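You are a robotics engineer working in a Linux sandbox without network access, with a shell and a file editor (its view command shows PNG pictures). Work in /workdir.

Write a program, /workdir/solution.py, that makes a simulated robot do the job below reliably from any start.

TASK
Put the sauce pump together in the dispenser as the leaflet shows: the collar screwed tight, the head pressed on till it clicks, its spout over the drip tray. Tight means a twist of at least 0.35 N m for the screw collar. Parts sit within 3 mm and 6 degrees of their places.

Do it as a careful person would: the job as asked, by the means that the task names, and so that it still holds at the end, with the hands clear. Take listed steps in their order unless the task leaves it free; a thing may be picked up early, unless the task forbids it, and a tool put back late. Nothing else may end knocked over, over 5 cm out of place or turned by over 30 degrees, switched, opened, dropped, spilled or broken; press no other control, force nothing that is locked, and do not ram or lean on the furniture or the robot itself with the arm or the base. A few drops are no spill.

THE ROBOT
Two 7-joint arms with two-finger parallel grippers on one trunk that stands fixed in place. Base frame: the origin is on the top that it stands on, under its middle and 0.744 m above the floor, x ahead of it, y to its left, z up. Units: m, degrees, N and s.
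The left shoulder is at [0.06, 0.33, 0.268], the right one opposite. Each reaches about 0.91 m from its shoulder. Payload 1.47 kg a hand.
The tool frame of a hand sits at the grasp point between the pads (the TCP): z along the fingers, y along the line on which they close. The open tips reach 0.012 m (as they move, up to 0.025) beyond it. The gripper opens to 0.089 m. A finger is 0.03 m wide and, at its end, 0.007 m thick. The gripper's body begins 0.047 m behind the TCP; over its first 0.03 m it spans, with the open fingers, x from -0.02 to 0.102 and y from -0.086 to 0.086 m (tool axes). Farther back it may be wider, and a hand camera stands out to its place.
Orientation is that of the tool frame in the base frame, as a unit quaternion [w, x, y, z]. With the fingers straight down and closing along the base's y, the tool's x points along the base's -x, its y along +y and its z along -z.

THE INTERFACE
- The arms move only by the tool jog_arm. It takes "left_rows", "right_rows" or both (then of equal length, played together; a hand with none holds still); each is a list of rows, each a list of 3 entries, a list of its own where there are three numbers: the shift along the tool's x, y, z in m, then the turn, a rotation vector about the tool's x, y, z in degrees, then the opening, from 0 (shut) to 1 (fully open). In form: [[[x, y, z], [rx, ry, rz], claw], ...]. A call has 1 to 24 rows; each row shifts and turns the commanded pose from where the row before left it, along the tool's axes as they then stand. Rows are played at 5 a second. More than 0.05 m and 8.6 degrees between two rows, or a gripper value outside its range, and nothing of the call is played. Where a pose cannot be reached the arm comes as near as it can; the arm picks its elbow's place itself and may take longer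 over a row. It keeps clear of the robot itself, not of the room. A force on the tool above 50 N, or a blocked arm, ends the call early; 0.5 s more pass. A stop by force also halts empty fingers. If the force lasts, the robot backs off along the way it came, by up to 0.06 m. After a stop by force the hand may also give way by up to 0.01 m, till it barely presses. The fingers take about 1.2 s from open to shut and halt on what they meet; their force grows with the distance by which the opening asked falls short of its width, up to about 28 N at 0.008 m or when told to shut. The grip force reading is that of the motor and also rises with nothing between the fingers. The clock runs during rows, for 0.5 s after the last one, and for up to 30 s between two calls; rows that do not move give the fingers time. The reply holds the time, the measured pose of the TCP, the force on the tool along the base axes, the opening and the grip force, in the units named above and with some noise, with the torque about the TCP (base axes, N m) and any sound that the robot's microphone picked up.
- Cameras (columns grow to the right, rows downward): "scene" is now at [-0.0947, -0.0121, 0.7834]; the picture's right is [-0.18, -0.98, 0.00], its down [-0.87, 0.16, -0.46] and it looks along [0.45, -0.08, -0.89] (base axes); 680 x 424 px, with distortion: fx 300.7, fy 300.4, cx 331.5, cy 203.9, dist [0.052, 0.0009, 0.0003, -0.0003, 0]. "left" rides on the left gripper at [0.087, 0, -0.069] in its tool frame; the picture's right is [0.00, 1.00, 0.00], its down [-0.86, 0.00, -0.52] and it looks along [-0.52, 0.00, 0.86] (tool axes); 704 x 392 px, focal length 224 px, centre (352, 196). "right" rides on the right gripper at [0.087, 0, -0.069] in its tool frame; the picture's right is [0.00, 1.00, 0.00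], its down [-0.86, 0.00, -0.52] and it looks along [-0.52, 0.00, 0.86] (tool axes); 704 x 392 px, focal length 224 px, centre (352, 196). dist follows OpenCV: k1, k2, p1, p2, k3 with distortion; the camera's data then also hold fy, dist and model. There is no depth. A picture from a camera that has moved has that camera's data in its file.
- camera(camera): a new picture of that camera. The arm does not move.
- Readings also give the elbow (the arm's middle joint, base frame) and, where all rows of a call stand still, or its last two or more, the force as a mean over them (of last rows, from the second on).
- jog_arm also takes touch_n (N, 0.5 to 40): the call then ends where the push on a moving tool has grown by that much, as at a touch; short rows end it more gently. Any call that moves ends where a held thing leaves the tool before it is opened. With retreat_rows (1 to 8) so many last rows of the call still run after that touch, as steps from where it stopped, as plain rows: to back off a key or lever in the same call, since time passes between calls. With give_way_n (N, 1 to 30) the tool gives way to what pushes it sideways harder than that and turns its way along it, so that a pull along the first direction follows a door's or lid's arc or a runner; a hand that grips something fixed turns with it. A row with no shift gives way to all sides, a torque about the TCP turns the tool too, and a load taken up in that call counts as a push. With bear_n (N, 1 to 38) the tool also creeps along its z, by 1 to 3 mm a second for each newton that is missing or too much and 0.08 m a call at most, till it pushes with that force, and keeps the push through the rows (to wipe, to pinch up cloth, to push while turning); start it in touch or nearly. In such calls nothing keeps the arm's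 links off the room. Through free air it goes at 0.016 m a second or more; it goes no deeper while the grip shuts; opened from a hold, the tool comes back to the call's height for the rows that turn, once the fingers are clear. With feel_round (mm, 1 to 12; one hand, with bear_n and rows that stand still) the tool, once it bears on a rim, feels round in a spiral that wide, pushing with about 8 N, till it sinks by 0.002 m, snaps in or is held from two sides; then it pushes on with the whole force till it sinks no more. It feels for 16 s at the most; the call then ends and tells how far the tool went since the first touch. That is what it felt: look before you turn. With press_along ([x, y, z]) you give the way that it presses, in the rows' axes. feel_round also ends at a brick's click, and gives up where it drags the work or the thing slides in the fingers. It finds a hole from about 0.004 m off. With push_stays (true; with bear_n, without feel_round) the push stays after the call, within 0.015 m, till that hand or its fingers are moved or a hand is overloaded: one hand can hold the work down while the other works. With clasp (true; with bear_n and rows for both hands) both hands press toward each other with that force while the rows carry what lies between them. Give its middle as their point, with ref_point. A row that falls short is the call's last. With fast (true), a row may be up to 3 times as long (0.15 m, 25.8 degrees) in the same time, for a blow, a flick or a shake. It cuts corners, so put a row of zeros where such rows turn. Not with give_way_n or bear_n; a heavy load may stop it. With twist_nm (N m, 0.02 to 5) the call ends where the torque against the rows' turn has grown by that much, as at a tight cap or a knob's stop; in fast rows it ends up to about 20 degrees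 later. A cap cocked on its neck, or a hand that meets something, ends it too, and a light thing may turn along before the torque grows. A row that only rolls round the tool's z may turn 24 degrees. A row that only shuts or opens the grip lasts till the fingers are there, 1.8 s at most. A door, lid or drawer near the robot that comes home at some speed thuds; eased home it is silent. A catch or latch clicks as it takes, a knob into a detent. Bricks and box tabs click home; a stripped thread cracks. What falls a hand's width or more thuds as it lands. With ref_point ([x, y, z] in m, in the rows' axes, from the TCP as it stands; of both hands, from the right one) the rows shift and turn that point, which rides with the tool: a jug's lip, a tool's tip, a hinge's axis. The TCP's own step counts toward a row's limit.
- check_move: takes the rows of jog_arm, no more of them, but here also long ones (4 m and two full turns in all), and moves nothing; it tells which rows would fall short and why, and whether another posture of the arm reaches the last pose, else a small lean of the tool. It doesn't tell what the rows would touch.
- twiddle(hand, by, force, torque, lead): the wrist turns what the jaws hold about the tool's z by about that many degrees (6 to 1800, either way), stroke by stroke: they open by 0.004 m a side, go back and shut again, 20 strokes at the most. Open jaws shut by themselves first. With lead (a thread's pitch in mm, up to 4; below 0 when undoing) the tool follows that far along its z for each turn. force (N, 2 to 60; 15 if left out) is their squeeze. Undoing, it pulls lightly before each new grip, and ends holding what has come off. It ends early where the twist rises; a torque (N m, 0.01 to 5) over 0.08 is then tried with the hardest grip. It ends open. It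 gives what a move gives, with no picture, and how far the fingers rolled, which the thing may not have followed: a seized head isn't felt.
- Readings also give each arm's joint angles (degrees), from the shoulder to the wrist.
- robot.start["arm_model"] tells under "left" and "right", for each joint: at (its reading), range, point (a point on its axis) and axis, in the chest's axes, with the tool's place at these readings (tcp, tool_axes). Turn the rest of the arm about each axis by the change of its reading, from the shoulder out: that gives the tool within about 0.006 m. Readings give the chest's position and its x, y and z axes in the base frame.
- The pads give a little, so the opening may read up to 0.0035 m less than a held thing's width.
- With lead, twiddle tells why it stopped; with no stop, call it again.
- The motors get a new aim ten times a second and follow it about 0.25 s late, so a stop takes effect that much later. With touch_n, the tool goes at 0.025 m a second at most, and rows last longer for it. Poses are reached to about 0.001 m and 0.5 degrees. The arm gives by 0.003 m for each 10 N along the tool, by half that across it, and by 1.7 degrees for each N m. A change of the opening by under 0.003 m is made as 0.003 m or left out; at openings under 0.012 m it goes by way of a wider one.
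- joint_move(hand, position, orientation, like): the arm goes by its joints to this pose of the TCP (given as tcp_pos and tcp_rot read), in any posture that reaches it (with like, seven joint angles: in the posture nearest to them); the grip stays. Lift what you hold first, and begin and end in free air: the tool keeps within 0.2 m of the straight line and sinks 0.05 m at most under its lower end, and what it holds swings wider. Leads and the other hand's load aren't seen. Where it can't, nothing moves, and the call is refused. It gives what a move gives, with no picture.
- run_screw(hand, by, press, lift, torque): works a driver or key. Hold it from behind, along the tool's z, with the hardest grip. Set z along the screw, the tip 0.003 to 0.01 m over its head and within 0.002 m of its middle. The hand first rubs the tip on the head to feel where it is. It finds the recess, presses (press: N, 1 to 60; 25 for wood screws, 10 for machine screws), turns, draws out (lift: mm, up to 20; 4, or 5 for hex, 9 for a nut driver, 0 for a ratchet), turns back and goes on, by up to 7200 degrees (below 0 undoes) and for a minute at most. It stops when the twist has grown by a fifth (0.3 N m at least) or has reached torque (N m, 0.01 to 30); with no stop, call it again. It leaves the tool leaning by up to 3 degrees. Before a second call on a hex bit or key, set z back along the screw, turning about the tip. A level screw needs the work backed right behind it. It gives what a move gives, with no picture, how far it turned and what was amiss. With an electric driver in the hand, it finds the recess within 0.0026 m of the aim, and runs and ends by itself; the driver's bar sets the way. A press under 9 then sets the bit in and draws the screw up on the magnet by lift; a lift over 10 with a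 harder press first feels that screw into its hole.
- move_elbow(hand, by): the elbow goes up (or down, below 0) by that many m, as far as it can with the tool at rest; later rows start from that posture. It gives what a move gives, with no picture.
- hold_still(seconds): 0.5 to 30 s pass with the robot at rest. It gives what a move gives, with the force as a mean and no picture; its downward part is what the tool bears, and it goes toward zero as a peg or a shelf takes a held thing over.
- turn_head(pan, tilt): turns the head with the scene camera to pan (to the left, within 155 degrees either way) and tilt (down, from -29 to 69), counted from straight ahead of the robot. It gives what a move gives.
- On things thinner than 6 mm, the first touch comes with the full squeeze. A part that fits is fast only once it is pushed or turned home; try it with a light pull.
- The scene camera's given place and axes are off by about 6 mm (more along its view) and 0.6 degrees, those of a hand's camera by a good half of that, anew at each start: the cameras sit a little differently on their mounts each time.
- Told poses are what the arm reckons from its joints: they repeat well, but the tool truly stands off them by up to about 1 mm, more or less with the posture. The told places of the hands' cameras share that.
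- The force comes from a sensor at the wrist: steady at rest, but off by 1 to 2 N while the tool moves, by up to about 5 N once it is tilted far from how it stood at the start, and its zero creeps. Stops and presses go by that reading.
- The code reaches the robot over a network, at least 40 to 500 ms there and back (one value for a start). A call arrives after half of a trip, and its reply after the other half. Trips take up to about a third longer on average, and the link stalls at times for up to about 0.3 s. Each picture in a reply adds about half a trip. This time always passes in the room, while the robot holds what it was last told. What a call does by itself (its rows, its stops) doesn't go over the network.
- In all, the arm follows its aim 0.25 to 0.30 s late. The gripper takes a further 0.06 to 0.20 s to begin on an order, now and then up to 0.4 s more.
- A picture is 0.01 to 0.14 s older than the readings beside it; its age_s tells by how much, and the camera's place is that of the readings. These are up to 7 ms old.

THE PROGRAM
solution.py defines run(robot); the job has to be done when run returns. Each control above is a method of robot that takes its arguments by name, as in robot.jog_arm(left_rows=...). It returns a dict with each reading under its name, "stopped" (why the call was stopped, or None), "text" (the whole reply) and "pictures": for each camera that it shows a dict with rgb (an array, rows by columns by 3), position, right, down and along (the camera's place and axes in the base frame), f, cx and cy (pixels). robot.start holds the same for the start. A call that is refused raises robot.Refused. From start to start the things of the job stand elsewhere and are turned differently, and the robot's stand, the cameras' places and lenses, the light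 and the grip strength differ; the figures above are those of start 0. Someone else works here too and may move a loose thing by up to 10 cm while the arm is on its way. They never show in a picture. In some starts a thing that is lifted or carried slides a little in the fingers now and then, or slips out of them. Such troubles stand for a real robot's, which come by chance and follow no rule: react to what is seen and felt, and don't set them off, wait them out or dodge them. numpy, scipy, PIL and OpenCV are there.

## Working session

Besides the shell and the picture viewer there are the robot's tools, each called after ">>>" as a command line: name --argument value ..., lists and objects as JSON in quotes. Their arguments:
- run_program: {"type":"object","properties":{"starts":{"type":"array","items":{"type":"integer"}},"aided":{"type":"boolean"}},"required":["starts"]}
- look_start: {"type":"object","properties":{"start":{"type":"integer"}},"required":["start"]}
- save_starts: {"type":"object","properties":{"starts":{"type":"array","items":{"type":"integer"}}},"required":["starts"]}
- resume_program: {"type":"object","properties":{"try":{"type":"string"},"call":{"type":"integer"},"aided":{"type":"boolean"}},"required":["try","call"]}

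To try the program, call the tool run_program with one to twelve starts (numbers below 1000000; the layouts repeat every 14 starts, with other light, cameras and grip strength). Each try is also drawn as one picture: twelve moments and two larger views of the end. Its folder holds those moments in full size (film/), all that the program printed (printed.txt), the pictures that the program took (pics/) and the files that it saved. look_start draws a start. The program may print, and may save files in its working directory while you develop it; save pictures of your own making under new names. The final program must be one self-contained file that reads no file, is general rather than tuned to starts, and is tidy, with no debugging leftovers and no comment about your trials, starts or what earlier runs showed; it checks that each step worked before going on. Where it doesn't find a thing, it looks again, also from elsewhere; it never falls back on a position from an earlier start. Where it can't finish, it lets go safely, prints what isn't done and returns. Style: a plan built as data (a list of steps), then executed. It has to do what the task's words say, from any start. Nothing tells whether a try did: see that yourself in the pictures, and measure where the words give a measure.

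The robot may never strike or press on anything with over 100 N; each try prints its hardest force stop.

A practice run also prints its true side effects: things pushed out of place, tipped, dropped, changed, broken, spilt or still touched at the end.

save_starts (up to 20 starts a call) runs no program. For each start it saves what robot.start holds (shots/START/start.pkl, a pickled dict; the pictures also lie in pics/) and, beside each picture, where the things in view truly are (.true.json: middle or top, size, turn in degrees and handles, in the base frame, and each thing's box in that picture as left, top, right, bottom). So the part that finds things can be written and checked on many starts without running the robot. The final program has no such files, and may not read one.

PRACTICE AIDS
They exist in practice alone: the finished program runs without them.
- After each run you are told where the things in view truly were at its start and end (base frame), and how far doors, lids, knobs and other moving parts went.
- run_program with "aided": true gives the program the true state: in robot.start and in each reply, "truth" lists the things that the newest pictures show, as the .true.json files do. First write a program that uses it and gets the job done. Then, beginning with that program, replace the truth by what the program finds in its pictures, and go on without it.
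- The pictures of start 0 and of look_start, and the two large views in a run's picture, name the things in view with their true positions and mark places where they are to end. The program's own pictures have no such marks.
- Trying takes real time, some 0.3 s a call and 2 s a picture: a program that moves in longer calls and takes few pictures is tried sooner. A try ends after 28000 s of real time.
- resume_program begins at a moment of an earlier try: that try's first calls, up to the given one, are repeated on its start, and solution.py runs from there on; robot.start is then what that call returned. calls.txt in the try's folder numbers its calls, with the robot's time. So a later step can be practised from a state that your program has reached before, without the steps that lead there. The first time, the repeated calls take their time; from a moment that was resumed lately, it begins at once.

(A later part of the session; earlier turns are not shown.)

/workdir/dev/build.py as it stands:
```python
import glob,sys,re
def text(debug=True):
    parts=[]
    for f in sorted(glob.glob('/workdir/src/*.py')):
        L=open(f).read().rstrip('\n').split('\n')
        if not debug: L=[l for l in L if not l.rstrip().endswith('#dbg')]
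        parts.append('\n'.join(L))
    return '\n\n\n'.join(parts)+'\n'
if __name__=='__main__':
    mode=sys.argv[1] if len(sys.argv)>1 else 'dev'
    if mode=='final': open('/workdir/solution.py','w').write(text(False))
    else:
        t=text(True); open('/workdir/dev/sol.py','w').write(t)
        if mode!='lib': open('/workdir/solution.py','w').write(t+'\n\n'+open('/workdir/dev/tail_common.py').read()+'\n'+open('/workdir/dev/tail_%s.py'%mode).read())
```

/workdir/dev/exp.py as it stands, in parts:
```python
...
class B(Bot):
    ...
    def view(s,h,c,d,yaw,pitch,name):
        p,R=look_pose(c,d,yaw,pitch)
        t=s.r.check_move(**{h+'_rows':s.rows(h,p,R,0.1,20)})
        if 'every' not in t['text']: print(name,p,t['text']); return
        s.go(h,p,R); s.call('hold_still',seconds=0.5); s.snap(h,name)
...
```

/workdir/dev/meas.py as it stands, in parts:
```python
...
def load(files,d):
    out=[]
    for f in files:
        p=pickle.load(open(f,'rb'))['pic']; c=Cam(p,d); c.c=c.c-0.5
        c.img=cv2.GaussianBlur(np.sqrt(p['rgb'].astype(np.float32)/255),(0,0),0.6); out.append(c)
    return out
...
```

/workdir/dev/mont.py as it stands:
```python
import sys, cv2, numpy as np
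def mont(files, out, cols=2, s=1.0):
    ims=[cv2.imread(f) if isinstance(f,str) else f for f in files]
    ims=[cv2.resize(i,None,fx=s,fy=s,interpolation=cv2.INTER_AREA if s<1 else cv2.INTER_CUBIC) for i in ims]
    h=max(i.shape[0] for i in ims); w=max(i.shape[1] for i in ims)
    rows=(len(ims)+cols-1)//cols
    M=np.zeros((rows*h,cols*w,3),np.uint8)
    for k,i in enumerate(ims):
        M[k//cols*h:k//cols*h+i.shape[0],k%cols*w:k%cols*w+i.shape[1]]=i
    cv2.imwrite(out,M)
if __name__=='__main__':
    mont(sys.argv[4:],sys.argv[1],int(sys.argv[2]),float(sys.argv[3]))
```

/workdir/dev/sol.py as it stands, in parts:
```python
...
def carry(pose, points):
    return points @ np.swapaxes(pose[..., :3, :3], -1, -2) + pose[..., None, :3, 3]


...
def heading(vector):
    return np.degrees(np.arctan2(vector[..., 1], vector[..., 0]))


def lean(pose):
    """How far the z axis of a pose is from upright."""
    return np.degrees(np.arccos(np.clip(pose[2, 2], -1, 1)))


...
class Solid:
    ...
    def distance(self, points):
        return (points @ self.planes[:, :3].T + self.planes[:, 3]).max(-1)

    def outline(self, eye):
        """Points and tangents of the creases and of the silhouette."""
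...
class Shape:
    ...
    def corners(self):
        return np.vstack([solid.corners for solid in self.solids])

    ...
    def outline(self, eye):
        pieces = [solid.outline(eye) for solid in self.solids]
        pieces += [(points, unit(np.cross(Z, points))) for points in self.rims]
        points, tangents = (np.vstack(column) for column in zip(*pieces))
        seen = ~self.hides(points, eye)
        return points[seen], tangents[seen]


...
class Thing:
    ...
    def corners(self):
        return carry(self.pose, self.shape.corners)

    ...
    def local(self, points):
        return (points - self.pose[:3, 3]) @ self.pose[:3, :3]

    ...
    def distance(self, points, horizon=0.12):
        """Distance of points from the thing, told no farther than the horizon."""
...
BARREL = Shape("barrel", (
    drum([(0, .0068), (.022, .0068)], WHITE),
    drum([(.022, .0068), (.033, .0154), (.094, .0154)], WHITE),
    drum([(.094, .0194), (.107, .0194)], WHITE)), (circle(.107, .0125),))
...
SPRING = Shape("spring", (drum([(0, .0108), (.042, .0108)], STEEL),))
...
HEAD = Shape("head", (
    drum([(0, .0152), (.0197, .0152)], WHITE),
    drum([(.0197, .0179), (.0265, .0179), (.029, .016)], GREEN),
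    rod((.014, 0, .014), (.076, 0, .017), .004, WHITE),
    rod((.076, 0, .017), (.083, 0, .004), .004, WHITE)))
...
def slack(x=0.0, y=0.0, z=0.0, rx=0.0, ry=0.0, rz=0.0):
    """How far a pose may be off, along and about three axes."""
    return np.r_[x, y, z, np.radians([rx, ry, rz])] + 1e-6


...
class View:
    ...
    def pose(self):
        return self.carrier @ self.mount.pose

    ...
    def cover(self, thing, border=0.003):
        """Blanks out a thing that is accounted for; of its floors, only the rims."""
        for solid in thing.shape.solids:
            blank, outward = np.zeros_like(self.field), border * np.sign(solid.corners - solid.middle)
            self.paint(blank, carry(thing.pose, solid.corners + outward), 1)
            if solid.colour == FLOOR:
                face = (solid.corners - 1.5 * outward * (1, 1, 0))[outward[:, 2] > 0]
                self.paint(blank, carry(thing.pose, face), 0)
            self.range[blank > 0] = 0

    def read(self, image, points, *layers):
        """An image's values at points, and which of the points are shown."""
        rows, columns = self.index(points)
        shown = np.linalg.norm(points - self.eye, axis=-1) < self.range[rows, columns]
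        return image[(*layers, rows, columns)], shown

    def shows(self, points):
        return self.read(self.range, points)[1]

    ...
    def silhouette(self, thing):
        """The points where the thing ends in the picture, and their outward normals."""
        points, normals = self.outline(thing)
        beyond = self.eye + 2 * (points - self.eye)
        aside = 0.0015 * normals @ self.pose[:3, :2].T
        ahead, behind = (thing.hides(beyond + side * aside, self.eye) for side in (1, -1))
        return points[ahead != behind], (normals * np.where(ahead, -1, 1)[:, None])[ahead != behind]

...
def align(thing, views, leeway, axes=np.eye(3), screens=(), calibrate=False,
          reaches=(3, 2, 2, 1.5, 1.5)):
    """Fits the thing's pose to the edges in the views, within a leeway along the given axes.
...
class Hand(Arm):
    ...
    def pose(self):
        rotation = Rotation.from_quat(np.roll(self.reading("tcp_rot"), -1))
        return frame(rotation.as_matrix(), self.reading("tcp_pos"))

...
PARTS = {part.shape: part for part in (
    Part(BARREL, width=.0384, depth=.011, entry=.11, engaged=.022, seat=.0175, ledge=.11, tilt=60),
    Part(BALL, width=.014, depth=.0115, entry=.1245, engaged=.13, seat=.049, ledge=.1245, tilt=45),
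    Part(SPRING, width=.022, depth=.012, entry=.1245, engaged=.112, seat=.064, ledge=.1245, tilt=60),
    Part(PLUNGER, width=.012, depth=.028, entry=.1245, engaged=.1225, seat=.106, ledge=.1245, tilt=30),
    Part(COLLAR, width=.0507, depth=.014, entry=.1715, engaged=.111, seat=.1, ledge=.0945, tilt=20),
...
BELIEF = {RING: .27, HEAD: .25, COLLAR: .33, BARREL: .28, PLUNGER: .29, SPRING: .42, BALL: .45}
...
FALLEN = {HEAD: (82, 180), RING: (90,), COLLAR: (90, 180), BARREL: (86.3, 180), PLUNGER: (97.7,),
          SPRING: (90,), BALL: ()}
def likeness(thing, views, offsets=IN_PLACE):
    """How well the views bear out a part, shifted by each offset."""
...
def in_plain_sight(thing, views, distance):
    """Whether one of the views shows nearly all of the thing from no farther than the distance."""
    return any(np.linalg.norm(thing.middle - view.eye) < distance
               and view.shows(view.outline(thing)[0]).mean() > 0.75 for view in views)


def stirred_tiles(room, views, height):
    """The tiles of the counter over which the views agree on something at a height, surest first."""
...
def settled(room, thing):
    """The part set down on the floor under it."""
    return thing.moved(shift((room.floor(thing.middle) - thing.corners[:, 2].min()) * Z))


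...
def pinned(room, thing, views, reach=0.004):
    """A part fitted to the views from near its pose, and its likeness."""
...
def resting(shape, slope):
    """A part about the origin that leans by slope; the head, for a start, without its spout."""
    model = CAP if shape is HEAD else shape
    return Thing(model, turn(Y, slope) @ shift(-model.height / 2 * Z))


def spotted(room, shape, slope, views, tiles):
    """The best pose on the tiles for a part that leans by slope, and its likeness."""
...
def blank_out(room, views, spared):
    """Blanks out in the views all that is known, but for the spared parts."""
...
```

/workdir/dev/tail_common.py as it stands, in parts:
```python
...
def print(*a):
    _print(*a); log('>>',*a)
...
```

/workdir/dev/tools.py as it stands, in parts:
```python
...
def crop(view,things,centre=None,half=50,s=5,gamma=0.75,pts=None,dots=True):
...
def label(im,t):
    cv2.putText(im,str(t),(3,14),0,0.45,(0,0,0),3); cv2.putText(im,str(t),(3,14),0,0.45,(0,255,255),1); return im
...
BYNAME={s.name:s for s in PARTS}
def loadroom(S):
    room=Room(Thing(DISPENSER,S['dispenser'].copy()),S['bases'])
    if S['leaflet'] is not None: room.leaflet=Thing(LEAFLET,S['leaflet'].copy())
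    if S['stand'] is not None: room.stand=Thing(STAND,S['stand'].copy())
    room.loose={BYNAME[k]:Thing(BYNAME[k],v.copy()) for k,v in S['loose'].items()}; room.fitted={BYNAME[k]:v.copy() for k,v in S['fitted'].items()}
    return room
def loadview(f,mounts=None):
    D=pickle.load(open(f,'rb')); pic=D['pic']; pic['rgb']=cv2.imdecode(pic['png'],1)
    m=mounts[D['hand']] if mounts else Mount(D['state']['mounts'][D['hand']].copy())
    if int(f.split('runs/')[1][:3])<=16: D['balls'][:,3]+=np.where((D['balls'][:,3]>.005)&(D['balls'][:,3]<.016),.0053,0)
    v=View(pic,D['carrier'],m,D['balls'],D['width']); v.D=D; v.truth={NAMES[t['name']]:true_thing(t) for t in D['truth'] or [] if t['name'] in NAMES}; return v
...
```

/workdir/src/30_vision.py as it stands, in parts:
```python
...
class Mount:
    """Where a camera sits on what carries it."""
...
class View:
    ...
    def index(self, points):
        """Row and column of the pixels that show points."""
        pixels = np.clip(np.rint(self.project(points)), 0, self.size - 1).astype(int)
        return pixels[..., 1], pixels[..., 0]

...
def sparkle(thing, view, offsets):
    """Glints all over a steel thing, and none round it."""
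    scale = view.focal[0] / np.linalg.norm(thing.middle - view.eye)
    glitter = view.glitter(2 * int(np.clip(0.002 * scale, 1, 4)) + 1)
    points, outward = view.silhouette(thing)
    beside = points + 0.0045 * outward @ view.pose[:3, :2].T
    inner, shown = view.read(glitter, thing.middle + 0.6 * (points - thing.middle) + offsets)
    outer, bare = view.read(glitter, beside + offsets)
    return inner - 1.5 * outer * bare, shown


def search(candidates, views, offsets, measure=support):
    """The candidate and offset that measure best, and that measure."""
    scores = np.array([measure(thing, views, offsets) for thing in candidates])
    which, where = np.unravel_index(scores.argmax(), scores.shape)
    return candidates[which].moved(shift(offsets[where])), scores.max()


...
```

```bash
cd /workdir && for s in 136 137 139; do echo == $s; grep -B14 -A12 -m1 "did not close" runs/023_start$s/log.txt | grep -v -E "travel|picture" | cut -c1-170; done
```

```text
== 136
   review head 0.55 [-0.6  1.2 -0.4] ('err', [0.0, 0.2, -1.4], 'lean 0.0/0', 'yaw -1')
   glide [ 0.9 -1.8 73.4] off [-0.1  1.1  0.2] [ 0.4  0.1 -0.4] F [ 0.2 -0.2  0.3] q [  2.   9.  -7. 137.   2.  35. -63.]  
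   review head 0.3 [-0.2  0.1 -0. ] ('err', [-62.0, 14.2, -1.4], 'lean 0.0/0', 'yaw -10')
   glide [-0.8  0.7 11. ] off [ 0.2 -0.3 -0.6] [-0.2  0.   0. ] F [ 0.2 -0.8  0.2] q [  2.  11.  -6. 137.   2.  33. -64.]  
   glide [ 0.2 -0.3 15.4] off [-0.5  0.1  0.2] [-0.2  0.   0. ] F [-0.2 -0.3 -0.1] q [  2.  13.  -6. 137.   2.  30. -64.]  
   gripped head 0.0 20.7 [-0.1  0.2  0. ]
>> Trying to press the head on till it clicks: the fingers did not close on the head.
   glide [   0.1   -0.2 -100.2] off [-0.2 -0.4  0.3] [-0.  -0.2 -0. ] F [ 0.1 -0.4 -0.1] q [  2.  -0.  -6. 133.   0.  47. -62.]  
errand head right True 1.9 tilt 0 lean 0 [ 31.  -0. -36. 133.  -0.  47. -62.] [ 46. -30.  -0. 142.   0.  67.   9.]
   review head 0.0 [-5.6 -5.6  0. ] ('err', [-74.7, 14.5, -1.4], 'lean 0.0/0', 'yaw -26')
   sought head 0 0.5 [ 0.5455 -0.3748  0.0105]
>> Trying to press the head on till it clicks: the head has moved.
errand head right True 1.9 tilt 0 lean 0 [ 30.  12. -36. 121.   9.  50. 119.] [  79.  -34.  -28.  142.  -16.   70. -136.]
   review head 0.5 [-0.2 -0.1  0. ] ('err', [-0.7, 0.1, -1.4], 'lean 0.0/0', 'yaw -0')
== 137
DONE push the plunger into the barrel t=202
errand collar left True 2.2 tilt 0 lean 0 [53. 53.  0. 54. -0. 73. 53.] [61. 16.  0. 95. -0. 68. 67.]
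   review portion ring 0.54 [-0.2  0.2 -0.9] ('err', [0.4, 0.5, -2.2], 'lean 0.0/0', '')
   review collar 0.54 [-1.   1.3 -0.9] ('err', [-0.6, 0.6, -2.3], 'lean 0.0/0', '')
   glide [-0.7 -1.  71.9] off [ 0.9 -0.4  0.8] [-0.2  0.2  0.1] F [ 0.2 -0.2 -0.1] q [53. 57.  0. 59.  0. 64. 54.]  
   review portion ring 0.56 [-0.5 -0.4 -0.9] ('err', [0.1, -0.2, -2.3], 'lean 0.0/0', '')
   review collar 0.33 [-0.  -0.5  0. ] ('err', [-44.6, 40.2, -2.3], 'lean 0.0/0', '')
   glide [-0.6  0.3 10.9] off [ 0.  -0.2  0.3] [0.2 0.  0.1] F [-0.1 -0.3 -0.3] q [54. 58.  0. 59. -0. 63. 54.]  
   glide [-0.  -0.1 18.3] off [ 0.   0.  -0.7] [0.2 0.  0.1] F [ 0.2 -0.2 -0.1] q [54. 60.  0. 59. -0. 61. 54.]  
   gripped collar 0.0 22.8 [ 0.1 -0.2 -0.6]
>> Trying to set the collar on the neck: the fingers did not close on the collar.
   glide [  -0.2    0.4 -100.9] off [-0.4 -0.7  0.9] [-0.  -0.1  0. ] F [-0.1 -0.2 -0.7] q [53. 53.  0. 54. -0. 73. 53.]  
errand collar right True 2.5 tilt 0 lean 0 [ 14.  -0.  -0. 135.   0.  45. -76.] [ 33. -31.   0. 144.   0.  66. -78.]
   review collar 0.08 [-3.4 -5.5  0. ] ('err', [-48.0, 34.6, -2.2], 'lean 0.0/0', '')
   sought collar 0 0.58 [ 0.5171 -0.267   0.0057]
>> Trying to set the collar on the neck: the collar has moved.
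errand collar right True 2.4 tilt 0 lean 0 [  8.   6.  -0. 127.   0.  47. -82.] [ 33. -31.   0. 144.   0.  66. -78.]
== 139
   dispenser [ 0.   0.  -0.1] [0.4796]
   inspect portion ring 0.41 ([0.0, -0.0, 0.5], [-0.0, -0.0, 0.0]) ('err', [0.7, 0.2, -0.9], 'lean 0.0/0', '')
DONE slide the portion ring onto the stem t=588
errand head left True 1.5 tilt 0 lean 0 [ 62.  58.   0.  45.   0.  77. -11.] [ 64.  -1.  -0. 117.   0.  64. -75.]
   review head 0.51 [-0.6  0.5 -1.3] ('err', [-0.2, 0.6, -2.0], 'lean 0.0/0', 'yaw 0')
   glide [-0.3  0.2 74.3] off [ 0.3 -0.6  0.6] [ 0.1 -0.1  0. ] F [ 0.  -0.6  0.1] q [ 61.  61.   3.  51.  -3.  68. -10.]  
   review head 0.3 [ 0.5 -0.4  0.1] ('err', [36.1, -61.8, -1.9], 'lean 0.0/0', 'yaw 4')
   glide [ 0.4  0.1 10.7] off [ 0.3 -0.3  0.8] [ 0.  -0.2 -0.1] F [ 0.2 -0.4 -0.4] q [ 61.  62.   3.  52.  -3.  66. -10.]  
   glide [-0.4  0.2 16.8] off [-0.4 -0.  -0.8] [ 0.2  0.4 -0.1] F [ 0.5 -0.1 -0.7] q [ 61.  64.   3.  52.  -3.  65. -11.]  
   gripped head 0.0 22.2 [ 0.4 -0.5  2.3]
>> Trying to press the head on till it clicks: the fingers did not close on the head.
   glide [  -0.1    0.6 -101.6] off [-0.2 -0.6 -0.8] [0. 0. 0.] F [ 0.1 -0.1 -0.9] q [ 61.  58.   4.  45.  -3.  77. -11.]  
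errand head right True 1.9 tilt 0 lean 0 [   6.  -19.   -0.  154.   -0.   45. -100.] [ 49. -31.   0. 144.  -0.  66.   8.]
   review head 0.0 [-3.3  4.2  0. ] ('err', [37.9, -58.7, 1.1], 'lean 0.0/81', 'yaw 44')
   sought head 0 0.24 [ 0.3458 -0.2314  0.0031]
   sought head 180 0.12 [ 0.348  -0.231   0.0031]
>> Trying to press the head on till it clicks: the head is not where it was.
```

```bash
cd /workdir && grep -v -E "travel|picture|calibrate" runs/023_start134/log.txt | awk '/found/,0' | cut -c1-170 | head -32; echo; grep -B8 -A22 "lost at" runs/023_start138/log.txt | cut -c1-170
```

```text
found portion ring ('err', [1.6, 1.6, 0.6], 'lean 0.0/0', '')
found head ('err', [1.7, 1.5, 0.1], 'lean 0.0/0', 'yaw 1')
found spring ('err', [-0.8, 0.4, 0.6], 'lean 0.0/0', '')
found ball ('err', [-2.0, 0.4, 0.6], 'lean 0.0/0', '')
found collar ('err', [1.1, 1.5, 0.7], 'lean 0.0/0', '')
found plunger ('err', [1.9, 1.8, 0.1], 'lean 0.0/0', '')
found barrel ('err', [0.2, 0.9, -1.1], 'lean 0.0/0', '')
DONE find the parts t=106
errand barrel left True 2.0 tilt 0 lean 0 [ 43.  -3.  34. 121.   2.  62. -74.] [ 38.  43.   0.  51.  -0.  87. -74.]
   review barrel 0.21 [-1.7 -0.9 -0.2] ('err', [-1.5, 0.1, -1.3], 'lean 0.0/0', '')
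   sought barrel 0 0.21 [ 0.1995 -0.1549  0.0547]
   sought barrel 86 0.2 [ 0.2557 -0.1573  0.0181]
>> Trying to put the barrel into the dispenser's neck: the barrel is not where it was.
   sought barrel 0 0.36 [ 0.2011 -0.1539  0.0547]
   sought barrel 86 0.23 [ 0.1809 -0.2269  0.0115]
   sought barrel 0 0.41 [ 0.201  -0.154   0.0548]
   sought barrel 86 0.19 [-0.0442 -0.1343  0.0116]
   sought barrel 0 0.38 [ 0.2011 -0.1541  0.0548]
   sought barrel 86 0.21 [-0.0124  0.1196  0.0115]
   sought barrel 0 0.38 [ 0.2011 -0.1541  0.0548]
   sought barrel 86 0.21 [-0.0124  0.1196  0.0115]
   sought barrel 0 0.36 [ 0.2016 -0.1541  0.0549]
   sought barrel 86 0.17 [-0.0565 -0.2114  0.0116]
   sought barrel 0 0.35 [ 0.2007 -0.154   0.0548]
   sought barrel 86 0.17 [-0.0565 -0.2114  0.0116]
   sought barrel 0 0.31 [ 0.2008 -0.1541  0.0549]
   sought barrel 86 0.16 [-0.0024  0.2073  0.0116]
   sought barrel 0 0.31 [ 0.2008 -0.1541  0.0549]
   sought barrel 86 0.16 [-0.0024  0.2073  0.0116]
   sought barrel 0 0.31 [ 0.2008 -0.1541  0.0549]
   sought barrel 86 0.16 [-0.014   0.1203  0.0115]
   sought barrel 0 0.31 [ 0.2008 -0.1541  0.0549]

   glide [-29.6   0.6  73.7] off [-0.9 -0.5 -0.4] [-0. -0. -0.] F [-0.3 -0.2 -0.4] q [ 53. -21.  31. 151.  14.  48.  72.]  
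   picture 22 left pick barrel t=272 cpu=120
   review barrel 0.51 [-0.  -0.2  0. ] ('err', [0.7, -0.6, -0.5], 'lean 0.0/0', '')
   glide [-3.9 -0.2 11. ] off [ 0.4 -0.1 -0.2] [-0.   0.1  0.1] F [-0.4  0.  -0.5] q [ 53. -20.  32. 152.  14.  46.  72.]  
   glide [-6.4 -0.1 14.9] off [-0.9  0.5 -0.4] [-0.2 -0.3 -0.5] F [-0.3  0.  -0.8] q [ 53. -18.  33. 154.  14.  43.  74.]  
   gripped barrel 0.0387 27.6 [ 0.  -0.1 -0.4]
   picture 23 left grip barrel t=277 cpu=121
   glide [  4.5   0.  -11.1] off [ 0.5 -0.1  0.4] [-0.   0.   0.1] F [-0.3  0.  -0.9] q [ 53. -20.  32. 153.  14.  45.  73.]  
   lost at [ 0.1307 -0.0036  0.1459] stopped in row 4 (left hand): the held thing left the tool; the commanded pose is now the measured one 0.0
>> Trying to put the barrel into the dispenser's neck: the barrel has slipped out of the fingers.
   travel left [ 67. -16.   0. 137.  -0.  59.  67.] [-2.5  0.1  2.4 -0.2  0.9  0.3 -0.8] None
   picture 24 left grip barrel t=283 cpu=122
   sought barrel 0 0.18 [0.0644 0.0701 0.0474]
   sought barrel 86 0.35 [0.0511 0.0495 0.0107]
   travel left [ 42. -10.   0. 132.  -0.  59. -48.] [ 2.7  0.  -2.5 -0.  -0.7  0.1  0.9] None
   picture 25 left grip barrel t=290 cpu=125
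   sought barrel 0 0.17 [0.0338 0.1018 0.0473]
   sought barrel 86 0.43 [0.0506 0.0486 0.0108]
errand barrel right True 4.3 tilt 60 lean 86 [ 71.  27.  32. 102. -22.  82. -10.] [ 23. -40.  47. 150. -16. 103. 131.]
   travel left [ 22. -10.  -1. 111.  -0.  79. -47.] [-0.1  0.1  0.1 -0.1  0.1  0.  -0.3] None
   travel left [  0. -10.   0.  90.   0. 100. -47.] [ 1.3 -0.3 -1.1  0.4 -0.2 -0.5  0.1] None
   travel left [-26.  -4.  -1.  84.  -0. 100. -47.] [ 2.  -0.1 -2.   0.2 -0.1 -0.1  0. ] None
   travel left [-53.   3.  -0.  77.  -0. 100. -47.] [ 16.    0.2 -16.7  -0.1   1.    0.2  -0.7] None
   travel left [-80.  10.  -0.  70.  -0. 100. -47.] [ 3.2 -0.4 -3.7  0.6  0.7 -0.4 -0.3] None
   travel right [-116.    5.   -5.   90.    1.   85.   87.] [-10.6  -0.   11.5   0.1  -1.   -0.    1.1] None
   travel right [-77.  -0.  -3.  90.   1.  90.  87.] [-22.9  -0.1  22.8   0.1   0.   -0.2  -0.2] None
   travel right [-39.  -5.  -2.  90.   0.  95.  87.] [-0.7 -0.2  0.8  0.2 -0.2 -0.1  0.1] None
   travel right [  0. -10.   0.  90.   0. 100.  87.] [-1.   0.1  0.7  0.   0.   0.  -0.5] None
   travel right [23.  2. 11. 94. -7. 94. 55.] [-6.6  0.   6.8  0.2 -0.2 -0.1  0.2] None
   travel right [ 47.  14.  22.  98. -15.  88.  22.] [-0.7 -0.2  0.7  0.4 -0.  -0.2  0. ] None
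   travel right [ 71.  27.  32. 102. -22.  82. -10.] [ 0.2 -0.2 -0.3  0.4  0.3 -0.2 -0.2] None
```

```bash
cd /workdir && cat > dev/t28.py <<'EOF'
from tools import *
# usage: dir tag n half
ims=[]
for spec in sys.argv[1:]:
    d,name,n,half=spec.split(':'); sh=BYNAME[name]; k=0
    for f in sorted(glob.glob('runs/'+d+'/v???.pkl')):
        D=pickle.load(open(f,'rb'))
        if D['tag']=='pick '+name and name in D['state']['loose']:
            v=loadview(f); t=Thing(sh,D['state']['loose'][name])
            if np.linalg.norm(v.eye-t.middle)>.3: continue
            k+=1
            if k>int(n): break
            ims.append(label(crop(v,[t],half=int(half),s=140/int(half)),d[-3:]+' '+f[-7:-4]))
mont(ims,'v/a.png',5)
EOF
python dev/t28.py 023_start134:barrel:2:50 023_start133:spring:8:70 023_start139:head:10:90
```

```text
(no output)
```

View /workdir/v/a.png

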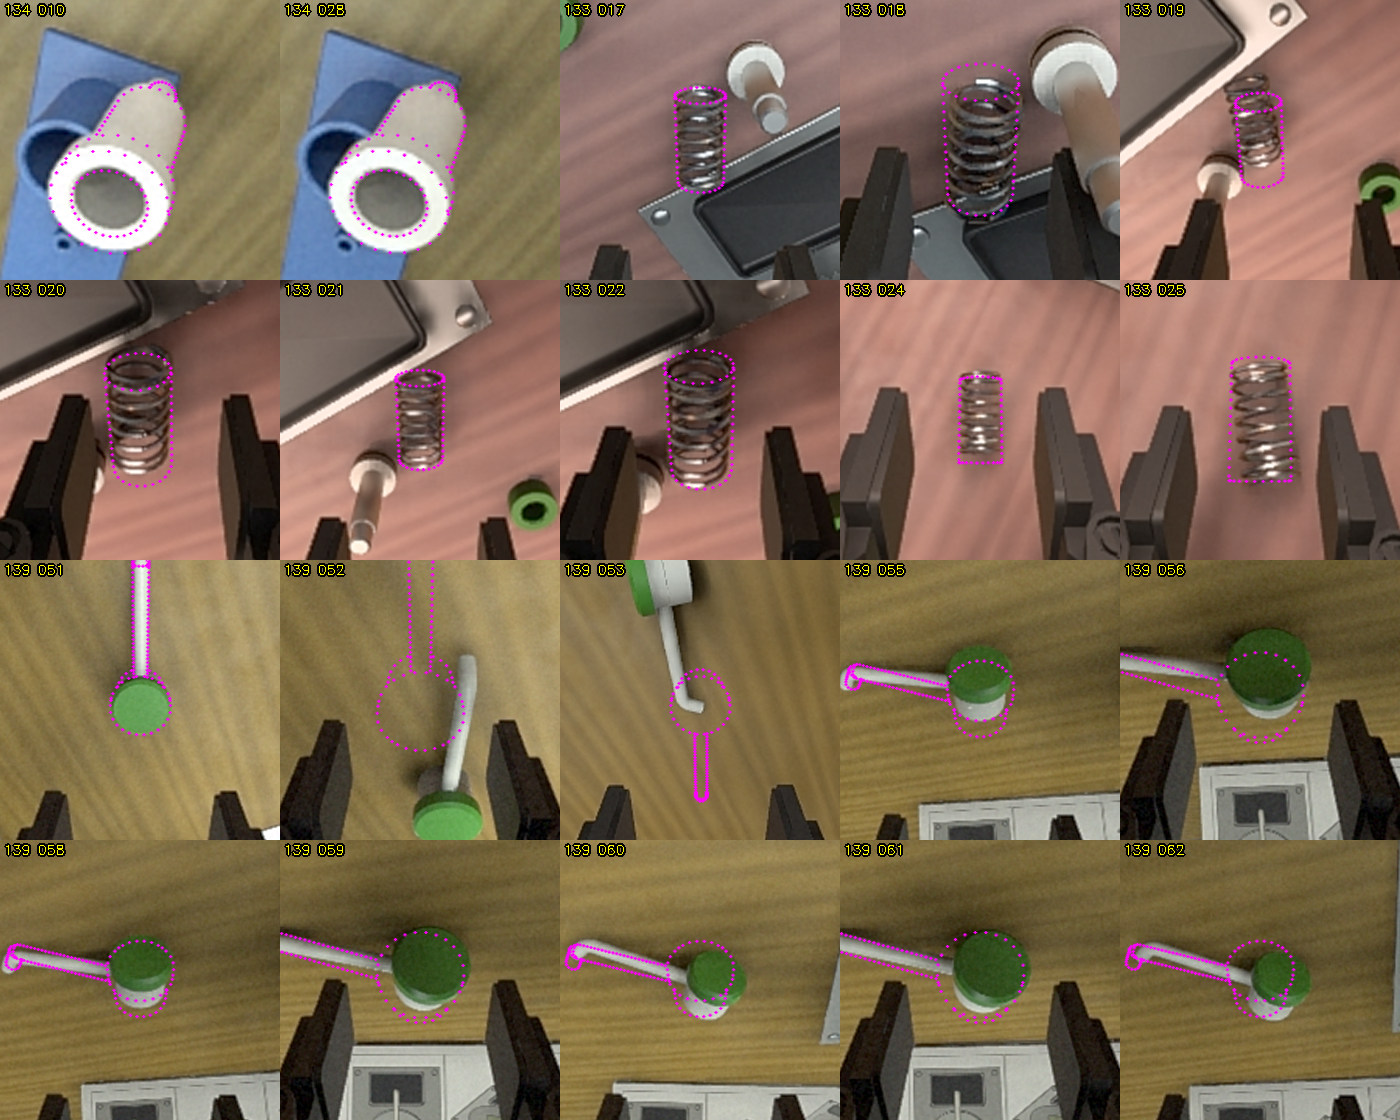

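```bash
cd /workdir && cat > dev/t29.py <<'EOF'
from tools import *
ims=[]
for f,sh in (('runs/023_start134/v010.pkl',BARREL),('runs/023_start133/v017.pkl',SPRING),('runs/023_start133/v018.pkl',SPRING)):
    v=loadview(f); room=loadroom(v.D['state']); t=room.loose[sh]
    a=likeness(t,[v])[0]; blank_out(room,[v],[sh]); b=likeness(t,[v])[0]
    print(a,b,v.shows(v.outline(t)[0]).mean())
    v.rgb=v.rgb.copy(); v.rgb[v.range<.01]//=3
    ims.append(crop(v,[t],half=80,s=2))
mont(ims,'v/a.png',3)
EOF
python dev/t29.py; ls dev/t*.py | xargs grep -l SURVEYS
```

```text
0.36393082306668983 0.16322226958416214 0.415929203539823
0.3421097710019066 0.4802380065975647 0.6875
0.3688768829618182 0.5525989856165766 0.734375
dev/t11.py
dev/t12.py
dev/t13.py
dev/t14.py
dev/t15.py
dev/t16.py
dev/t17.py
dev/t18.py
dev/tools.py
```

View /workdir/v/a.png

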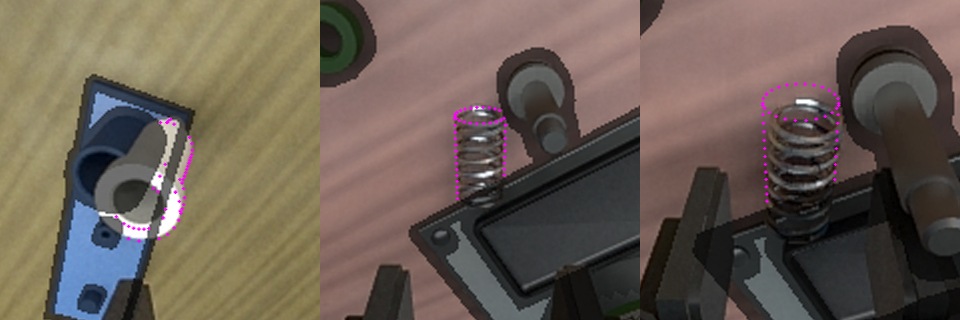

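```bash
cd /workdir && python - <<'EOF'
p='src/30_vision.py'; s=open(p).read()
s=s.replace('''        """Blanks out a thing that is accounted for; of its floors, only the rims."""''','''        """Blanks out a thing that is accounted for, and what is behind it; of floors, only the rims."""''')
s=s.replace("            self.range[blank > 0] = 0\n","            nearest = solid.distance(thing.local(self.eye))\n            self.range[(blank > 0) & (self.range > nearest)] = nearest\n")
open(p,'w').write(s)
EOF
cat > dev/t30.py <<'EOF'
from tools import *
import sol
def mk(a,b,k):
    @evidence
    def sp(thing, view, offsets):
        scale = view.focal[0] / np.linalg.norm(thing.middle - view.eye)
        glitter = view.glitter(2 * int(np.clip(0.002 * scale, 1, 4)) + 1)
        points, outward = view.silhouette(thing)
        out = outward @ view.pose[:3, :2].T
        inner, shown = view.read(glitter, (points - a*out if a else thing.middle + 0.6 * (points - thing.middle)) + offsets)
        outer, bare = view.read(glitter, points + b*out + offsets)
        return inner - k * outer * bare, shown
    return sp
VAR=[(0,.0045,1.5),(.002,.0045,1.5),(.003,.0045,1.5),(.002,.003,1.0),(.002,.0035,1.5),(.001,.003,1.)]
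R={}
for d in sorted(glob.glob('runs/0*')):
    if int(d[5:8])<17: continue
    for f in sorted(glob.glob(d+'/v???.pkl')):
        D=pickle.load(open(f,'rb'))
        if D['tag'] in ('pick ball','pick spring') and D['tag'][5:] in D['state']['loose']:
            v=loadview(f); room=loadroom(D['state']); sh=BYNAME[D['tag'][5:]]
            if sh not in v.truth: continue
            t=v.truth[sh]; t=settled(room,t)
            if np.linalg.norm(v.eye-t.middle)>.25: continue
            blank_out(room,[v],[sh])
            for var in VAR:
                sol.sparkle=mk(*var); g,s=pinned(room,t,[v]); e=(g.middle-t.middle)[:2]*1000
                R.setdefault((sh.name,lean(t.pose)>45,var),[]).append((np.linalg.norm(e),s))
for k,x in R.items():
    x=np.array(x); print(k,len(x),'err mean %.1f max %.1f'%(x[:,0].mean(),x[:,0].max()),'score min %.2f mean %.2f'%(x[:,1].min(),x[:,1].mean()))
EOF
python dev/t30.py
```

```text
('ball', np.False_, (0, 0.0045, 1.5)) 40 err mean 1.2 max 3.5 score min 0.45 mean 0.60
('ball', np.False_, (0.002, 0.0045, 1.5)) 40 err mean 1.5 max 3.9 score min 0.43 mean 0.58
('ball', np.False_, (0.003, 0.0045, 1.5)) 40 err mean 1.3 max 3.5 score min 0.45 mean 0.61
('ball', np.False_, (0.002, 0.003, 1.0)) 40 err mean 1.1 max 2.3 score min 0.50 mean 0.58
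('ball', np.False_, (0.002, 0.0035, 1.5)) 40 err mean 1.0 max 2.2 score min 0.39 mean 0.53
('ball', np.False_, (0.001, 0.003, 1.0)) 40 err mean 1.0 max 2.3 score min 0.42 mean 0.53
('spring', np.False_, (0, 0.0045, 1.5)) 28 err mean 1.8 max 4.5 score min 0.46 mean 0.60
('spring', np.False_, (0.002, 0.0045, 1.5)) 28 err mean 1.2 max 3.1 score min 0.43 mean 0.58
('spring', np.False_, (0.003, 0.0045, 1.5)) 28 err mean 1.4 max 3.7 score min 0.45 mean 0.60
('spring', np.False_, (0.002, 0.003, 1.0)) 28 err mean 1.2 max 3.7 score min 0.45 mean 0.57
('spring', np.False_, (0.002, 0.0035, 1.5)) 28 err mean 1.1 max 3.1 score min 0.40 mean 0.55
('spring', np.False_, (0.001, 0.003, 1.0)) 28 err mean 1.0 max 3.5 score min 0.39 mean 0.54
('spring', np.True_, (0, 0.0045, 1.5)) 12 err mean 2.5 max 5.7 score min 0.55 mean 0.63
('spring', np.True_, (0.002, 0.0045, 1.5)) 12 err mean 1.6 max 2.5 score min 0.41 mean 0.58
('spring', np.True_, (0.003, 0.0045, 1.5)) 12 err mean 1.6 max 4.7 score min 0.44 mean 0.60
('spring', np.True_, (0.002, 0.003, 1.0)) 12 err mean 1.3 max 2.0 score min 0.42 mean 0.58
('spring', np.True_, (0.002, 0.0035, 1.5)) 12 err mean 1.5 max 2.4 score min 0.40 mean 0.56
('spring', np.True_, (0.001, 0.003, 1.0)) 12 err mean 1.2 max 2.7 score min 0.39 mean 0.52
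```

```bash
cd /workdir && python - <<'EOF'
p='src/30_vision.py'; s=open(p).read()
old=s[s.index("    beside = points + 0.0045"):s.index("def search(")]
new='''    outward = outward @ view.pose[:3, :2].T
    inner, shown = view.read(glitter, points - 0.002 * outward + offsets)
    outer = [np.multiply(*view.read(glitter, points + way * outward + offsets)) for way in (0.003, 0.005)]
    return inner - 0.8 * sum(outer), shown


'''
s=s.replace(old,new); open(p,'w').write(s)
EOF
cat > dev/t31.py <<'EOF'
# false and true scores in single views
from tools import *
import random
from multiprocessing import Pool
cv2.setNumThreads(1)
def job(f):
    v=loadview(f); d=os.path.dirname(f); out=[]
    S=v.D['state']
    if v.D['tag'] in ('survey',''):
        S=pickle.load(open(d+('/s02.pkl' if os.path.exists(d+'/s02.pkl') else '/end.pkl'),'rb')); v=loadview(f,{k:Mount(m) for k,m in S['mounts'].items()})
    room=loadroom(S)
    for sh,t in list(room.loose.items()):
        if sh in v.truth and np.linalg.norm(v.truth[sh].middle-t.middle)>.008: return []
    if len(room.loose)+len(room.fitted)<7: return []
    for sh,t in room.loose.items():
        blank_out(room,[v],[sh])
        if in_plain_sight(t,[v],.32): out.append((f,sh.name,'true',pinned(room,t,[v])[1],t.pose))
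    blank_out(room,[v],[])
    for sh in PARTS:
        for sl in (0,*FALLEN[sh]):
            tiles = stirred_tiles(room, [v], np.ptp(resting(sh, sl).corners[:, 2]) - 0.003)
            t,s=spotted(room,sh,sl,[v],tiles[:12] if sl else tiles)
            if t and s>.5*BELIEF[sh] and t.shape is sh and in_plain_sight(t,[v],.32): out.append((f,sh.name,sl,s,t.pose))
    return out
if __name__=='__main__':
    random.seed(1); F=[]
    for d in sorted(glob.glob('runs/0*')):
        if int(d[5:8]) in (14,15,16,22,23) or int(d[5:8])>23:
            G=sorted(glob.glob(d+'/v???.pkl')); F+=random.sample(G,min(len(G),int(sys.argv[1])))
    R=sum(Pool(2).map(job,F,1),[]); pickle.dump(R,open('v/t31.pkl','wb'))
    K={}
    for f,n,k,s,p in R: K.setdefault((n,str(k)),[]).append(s)
    for k,x in sorted(K.items()): x=np.sort(x).round(2); print(k,BELIEF[BYNAME[k[0]]],len(x),x[:6] if k[1]=='true' else x[-6:],np.median(x))
EOF
export OMP_NUM_THREADS=1 OPENBLAS_NUM_THREADS=1; time python dev/t31.py 6
```

```text
('ball', '0') 0.45 6 [0.25 0.28 0.42 0.43 0.45 0.51] 0.425
('ball', 'true') 0.45 7 [0.46 0.48 0.49 0.55 0.56 0.59] 0.55
('barrel', '0') 0.28 16 [0.22 0.23 0.24 0.26 0.27 0.28] 0.20500000000000002
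('barrel', '180') 0.28 11 [0.18 0.19 0.19 0.2  0.21 0.22] 0.18
('barrel', '86.3') 0.28 9 [0.21 0.23 0.27 0.27 0.28 0.28] 0.23
('barrel', 'true') 0.28 8 [0.44 0.45 0.47 0.47 0.53 0.56] 0.5
('collar', '0') 0.33 4 [0.17 0.2  0.21 0.22] 0.20500000000000002
('collar', '180') 0.33 5 [0.2  0.25 0.26 0.26 0.27] 0.26
('collar', '90') 0.33 20 [0.4  0.42 0.44 0.44 0.48 0.48] 0.36
('collar', 'true') 0.33 3 [0.57 0.57 0.57] 0.57
('head', 'true') 0.25 6 [0.49 0.5  0.51 0.51 0.51 0.55] 0.51
('plunger', '0') 0.29 13 [0.22 0.22 0.24 0.24 0.29 0.31] 0.22
('plunger', '97.7') 0.29 11 [0.23 0.24 0.24 0.24 0.24 0.34] 0.23
('plunger', 'true') 0.29 6 [0.39 0.46 0.46 0.47 0.48 0.48] 0.46499999999999997
('portion ring', 'true') 0.27 7 [0.45 0.45 0.51 0.55 0.56 0.6 ] 0.55
('spring', '0') 0.42 3 [0.22 0.25 0.36] 0.25
('spring', '90') 0.42 1 [0.3] 0.3
('spring', 'true') 0.42 9 [0.33 0.46 0.47 0.49 0.5  0.5 ] 0.5
real	1m40.155s
user	2m56.984s
sys	0m0.912s
```

```bash
cd /workdir && python - <<'EOF'
p='dev/t31.py'; s=open(p).read()
s=s.replace("    if len(room.loose)+len(room.fitted)<7: return []\n","    if v.D.get('load'): return []\n    if len(room.loose)+len(room.fitted)<7: return [(f,'ball','skip%d'%(len(room.loose)+len(room.fitted)),0,None)]\n")
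s=s.replace(">.008: return []",">.008: return [(f,sh.name,'moved',0,None)]")
open(p,'w').write(s)
EOF
cat > dev/t32.py <<'EOF'
from tools import *
R=pickle.load(open('v/t31.pkl','rb')); ims=[]
bad=[r for r in R if r[4] is not None and ((r[2]=='true' and r[3]<1.1*BELIEF[BYNAME[r[1]]]) or (r[2]!='true' and r[3]>.92*BELIEF[BYNAME[r[1]]]))]
bad.sort(key=lambda r:(r[1],str(r[2]),-abs(r[3]/BELIEF[BYNAME[r[1]]]-(1.1 if r[2]=='true' else .9)))); n={}
for f,name,k,s,p in bad:
    n[name,k]=n.get((name,k),0)+1
    if n[name,k]>int(sys.argv[1]): continue
    v=loadview(f); d=os.path.dirname(f)
    if v.D['tag'] in ('survey',''):
        S=pickle.load(open(d+('/s02.pkl' if os.path.exists(d+'/s02.pkl') else '/end.pkl'),'rb')); v=loadview(f,{k:Mount(m) for k,m in S['mounts'].items()})
    ims.append(label(crop(v,[Thing(BYNAME[name],p)],half=60,s=1.4),'%s %s %.2f %s'%(name[:5],k,s,f.split('start')[1][:-4].replace('v0',''))))
print(n); mont(ims,'v/a.png',8)
EOF
export OMP_NUM_THREADS=1 OPENBLAS_NUM_THREADS=1; time python dev/t31.py 12; python dev/t32.py 4
```

```text
('ball', '0') 0.45 13 [0.42 0.42 0.43 0.45 0.53 0.55] 0.4
('ball', 'skip0') 0.45 140 [0 0 0 0 0 0] 0.0
('ball', 'skip6') 0.45 62 [0 0 0 0 0 0] 0.0
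('ball', 'true') 0.45 19 [0.38 0.43 0.45 0.47 0.48 0.48] 0.51
('barrel', '0') 0.28 34 [0.24 0.25 0.26 0.26 0.28 0.28] 0.2
('barrel', '180') 0.28 21 [0.19 0.2  0.2  0.2  0.22 0.26] 0.18
('barrel', '86.3') 0.28 18 [0.25 0.27 0.27 0.28 0.29 0.3 ] 0.22
('barrel', 'true') 0.28 16 [0.39 0.4  0.44 0.45 0.46 0.47] 0.485
('collar', '0') 0.33 14 [0.2  0.21 0.21 0.21 0.22 0.23] 0.2
('collar', '180') 0.33 14 [0.24 0.25 0.26 0.26 0.26 0.28] 0.23
('collar', '90') 0.33 40 [0.48 0.48 0.48 0.5  0.51 0.56] 0.355
('collar', 'true') 0.33 12 [0.49 0.51 0.54 0.54 0.55 0.56] 0.56
('head', 'moved') 0.25 4 [0 0 0 0] 0.0
('head', 'true') 0.25 4 [0.5  0.5  0.51 0.51] 0.505
('plunger', '0') 0.29 28 [0.28 0.29 0.3  0.31 0.31 0.44] 0.22
('plunger', '97.7') 0.29 19 [0.24 0.26 0.28 0.3  0.32 0.35] 0.24
('plunger', 'true') 0.29 12 [0.42 0.42 0.43 0.43 0.44 0.44] 0.445
('portion ring', 'true') 0.27 13 [0.45 0.45 0.51 0.57 0.57 0.57] 0.58
('spring', '0') 0.42 7 [0.22 0.23 0.25 0.33 0.36 0.36] 0.25
('spring', '90') 0.42 4 [0.26 0.27 0.29 0.3 ] 0.28
('spring', 'true') 0.42 18 [0.3  0.38 0.41 0.45 0.47 0.48] 0.5
{('ball', 0): 6, ('ball', 'true'): 8, ('barrel', 0): 3, ('barrel', 180): 1, ('barrel', 86.3): 5, ('collar', 90): 25, ('plunger', 0): 9, ('plunger', 97.7): 4, ('spring', 'true'): 4}
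real	3m25.603s
user	6m15.955s
sys	0m1.810s
```

View /workdir/v/a.png

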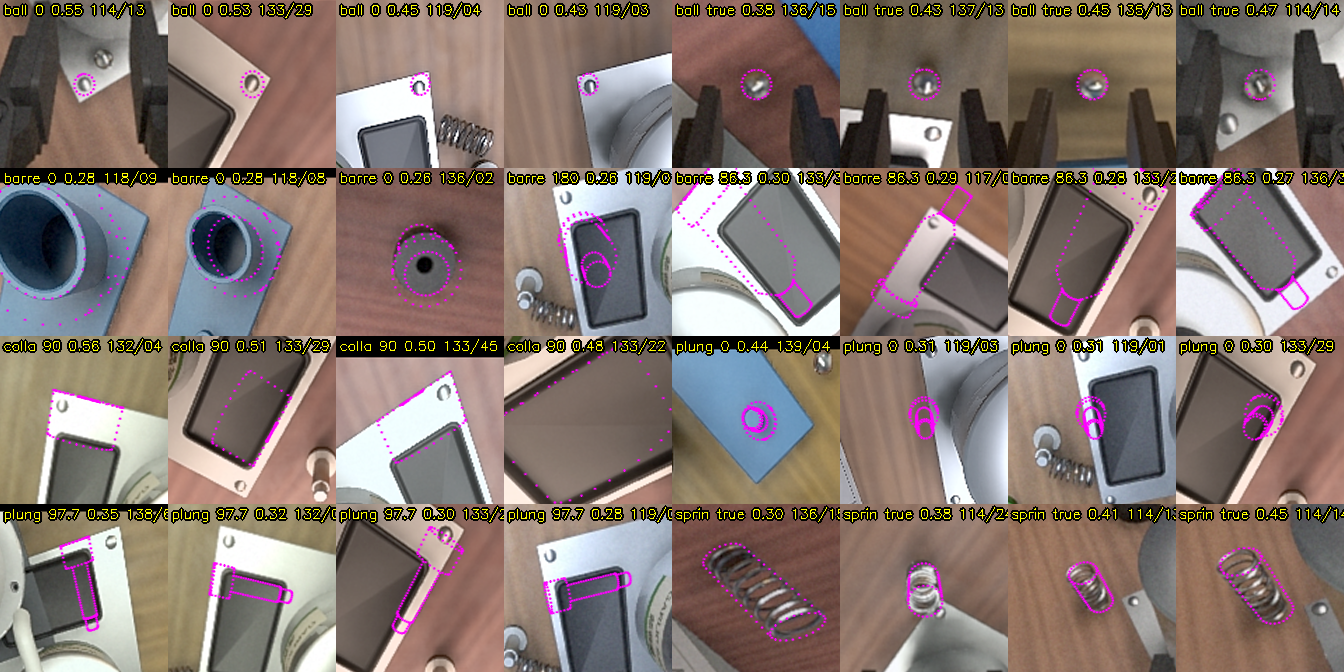

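```bash
cd /workdir && awk '/head is not where it was/,0' runs/023_start139/log.txt | grep -E "sought|errand|review head|gripped|>>" | cut -c1-150; cat > dev/t33.py <<'EOF'
from tools import *
d='runs/023_start139/'
V=[loadview(d+'v%03d.pkl'%k) for k in (53,54,55,56)]
room=loadroom(V[2].D['state']); t=room.loose[HEAD]
print([x for x in V[2].D['truth'] if x['name']=='pump head'],room.top)
def desc(t): return 'lean %.1f'%lean(t.pose),'down in part',(-t.pose[2,:3]).round(3),'low %.1f'%((t.corners[:,2].min()-room.top)*1000),carry(t.pose,np.array([[.0345,0,.0145]]))[0],[round(likeness(t,[v])[0],2) for v in V]
print(desc(t))
hull=ConvexHull(HEAD.corners); com=np.array([.008,0,.016]); out={}
for eq,sim in zip(hull.equations,hull.simplices):
    a,b,c=HEAD.corners[sim]; area=np.linalg.norm(np.cross(b-a,c-a))/2
    out[tuple(eq.round(3))]=out.get(tuple(eq.round(3)),0)+area
for k,a in sorted(out.items(),key=lambda e:-e[1])[:10]: print(np.array(k),round(a*1e6),np.degrees(np.arccos(-k[2])).round(1),heading(np.array(k)).round(1))
for r in range(3): t=align(t,V,slack(.005,.005,.005,10,10,10),reaches=(6,4,3,2,1.5))
print(desc(t))
mont([crop(v,[t],half=110,s=1.4) for v in V],'v/a.png',4)
EOF
python dev/t33.py
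```

```text
>> Trying to press the head on till it clicks: the head is not where it was.
   sought head 81 0.43 [ 0.3485 -0.2289  0.0153]
errand head left False 2.7 tilt 60 lean 82 [ 96.  42. -32.  82.  -1.  62. -86.] [  65.   66.   67.   88.   -9.   98. -119.]
   review head 0.26 [ 3.7 -2.9 -0. ] ('err', [4.6, -1.1, 4.4], 'lean 82.0/81', 'yaw 39')
   review head 0.3 [-6.3 -3.3 -0.1] ('err', [1.0, -3.3, 4.3], 'lean 82.0/81', 'yaw 44')
   gripped head 0.0345 27.6 [-0.4 -0.3 -0.6]
>> Trying to press the head on till it clicks: there is no free way for the left arm.
errand head left False 2.6 tilt 60 lean 82 [ 96.  42. -32.  82.  -1.  62. -86.] [  65.   66.   67.   88.   -9.   98. -119.]
   review head 0.33 [-3.  -5.9 -0. ] ('err', [-2.0, -5.1, 4.6], 'lean 82.1/82', 'yaw 48')
   review head 0.39 [-3.7  1.9 -0. ] ('err', [-3.8, -2.1, 4.5], 'lean 82.1/82', 'yaw 52')
   gripped head 0.0 22.8 [ 0.1 -0.3 -0.4]
>> Trying to press the head on till it clicks: the fingers did not close on the head.
errand head left False 3.2 tilt 60 lean 82 [ 53.  47.  33.  71. -45.  80. -56.] [  65.   66.   67.   88.   -9.   98. -119.]
   review head 0.41 [-0.4  5.8  0. ] ('err', [-3.7, -5.1, 4.6], 'lean 82.1/82', 'yaw 51')
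   review head 0.39 [ 0.3  0.2 -0. ] ('err', [-3.7, -5.0, 4.5], 'lean 82.1/82', 'yaw 50')
   gripped head 0.0 21.9 [-0.3 -0.6 -0.7]
>> Trying to press the head on till it clicks: the fingers did not close on the head.
errand head left False 4.0 tilt 60 lean 82 [ 72.  38.   1.  81. -25.  67. -71.] [153.  26.   0. 111. -46.  88. 146.]
   review head 0.4 [-1.2  6.8  0.1] ('err', [-3.9, -5.9, 4.6], 'lean 82.1/82', 'yaw 53')
   review head 0.41 [ 1.6  2.  -0.1] ('err', [-3.8, -4.4, 4.5], 'lean 82.1/82', 'yaw 50')
   gripped head 0.0 22.4 [ 0.2 -0.4 -0.6]
>> Trying to press the head on till it clicks: the fingers did not close on the head.
>> Not done: press the head on till it clicks; point the spout over the drip tray; take the hands clear.
[{'name': 'pump head', 'centre': [0.359, -0.262, 0.002], 'size': [0.036, 0.105, 0.029], 'yaw': -19.0, 'tilt': 81, 'foot_top_z': [-0.025, 0.029]}] -0.011382667267278695
('lean 82.0', 'down in part', array([ 0.256, -0.957, -0.139]), 'low -0.0', array([ 0.3606, -0.2599,  0.0064]), [np.float64(0.28), np.float64(0.43), np.float64(0.21), np.float64(0.2)])
[ 0.     0.     1.    -0.029] 809 180.0 0.0
[ 0.139 -0.981 -0.136 -0.015] 792 82.2 -81.9
[ 0.139  0.981 -0.136 -0.015] 792 82.2 81.9
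[ 0.  0. -1. -0.] 730 0.0 0.0
[ 0.196 -0.975  0.105 -0.021] 441 96.0 -78.6
[ 0.196  0.975  0.105 -0.021] 441 96.0 78.6
[ 0.167 -0.986  0.    -0.018] 270 90.0 -80.4
[ 0.167  0.986 -0.    -0.018] 270 90.0 80.4
[ 0.032 -0.004 -0.999 -0.   ] 127 2.6 -7.1
[ 0.032  0.004 -0.999 -0.   ] 127 2.6 7.1
('lean 81.2', 'down in part', array([ 0.121, -0.981, -0.153]), 'low -0.1', array([ 0.3594, -0.2619,  0.0016]), [np.float64(0.52), np.float64(0.47), np.float64(0.47), np.float64(0.42)])
```

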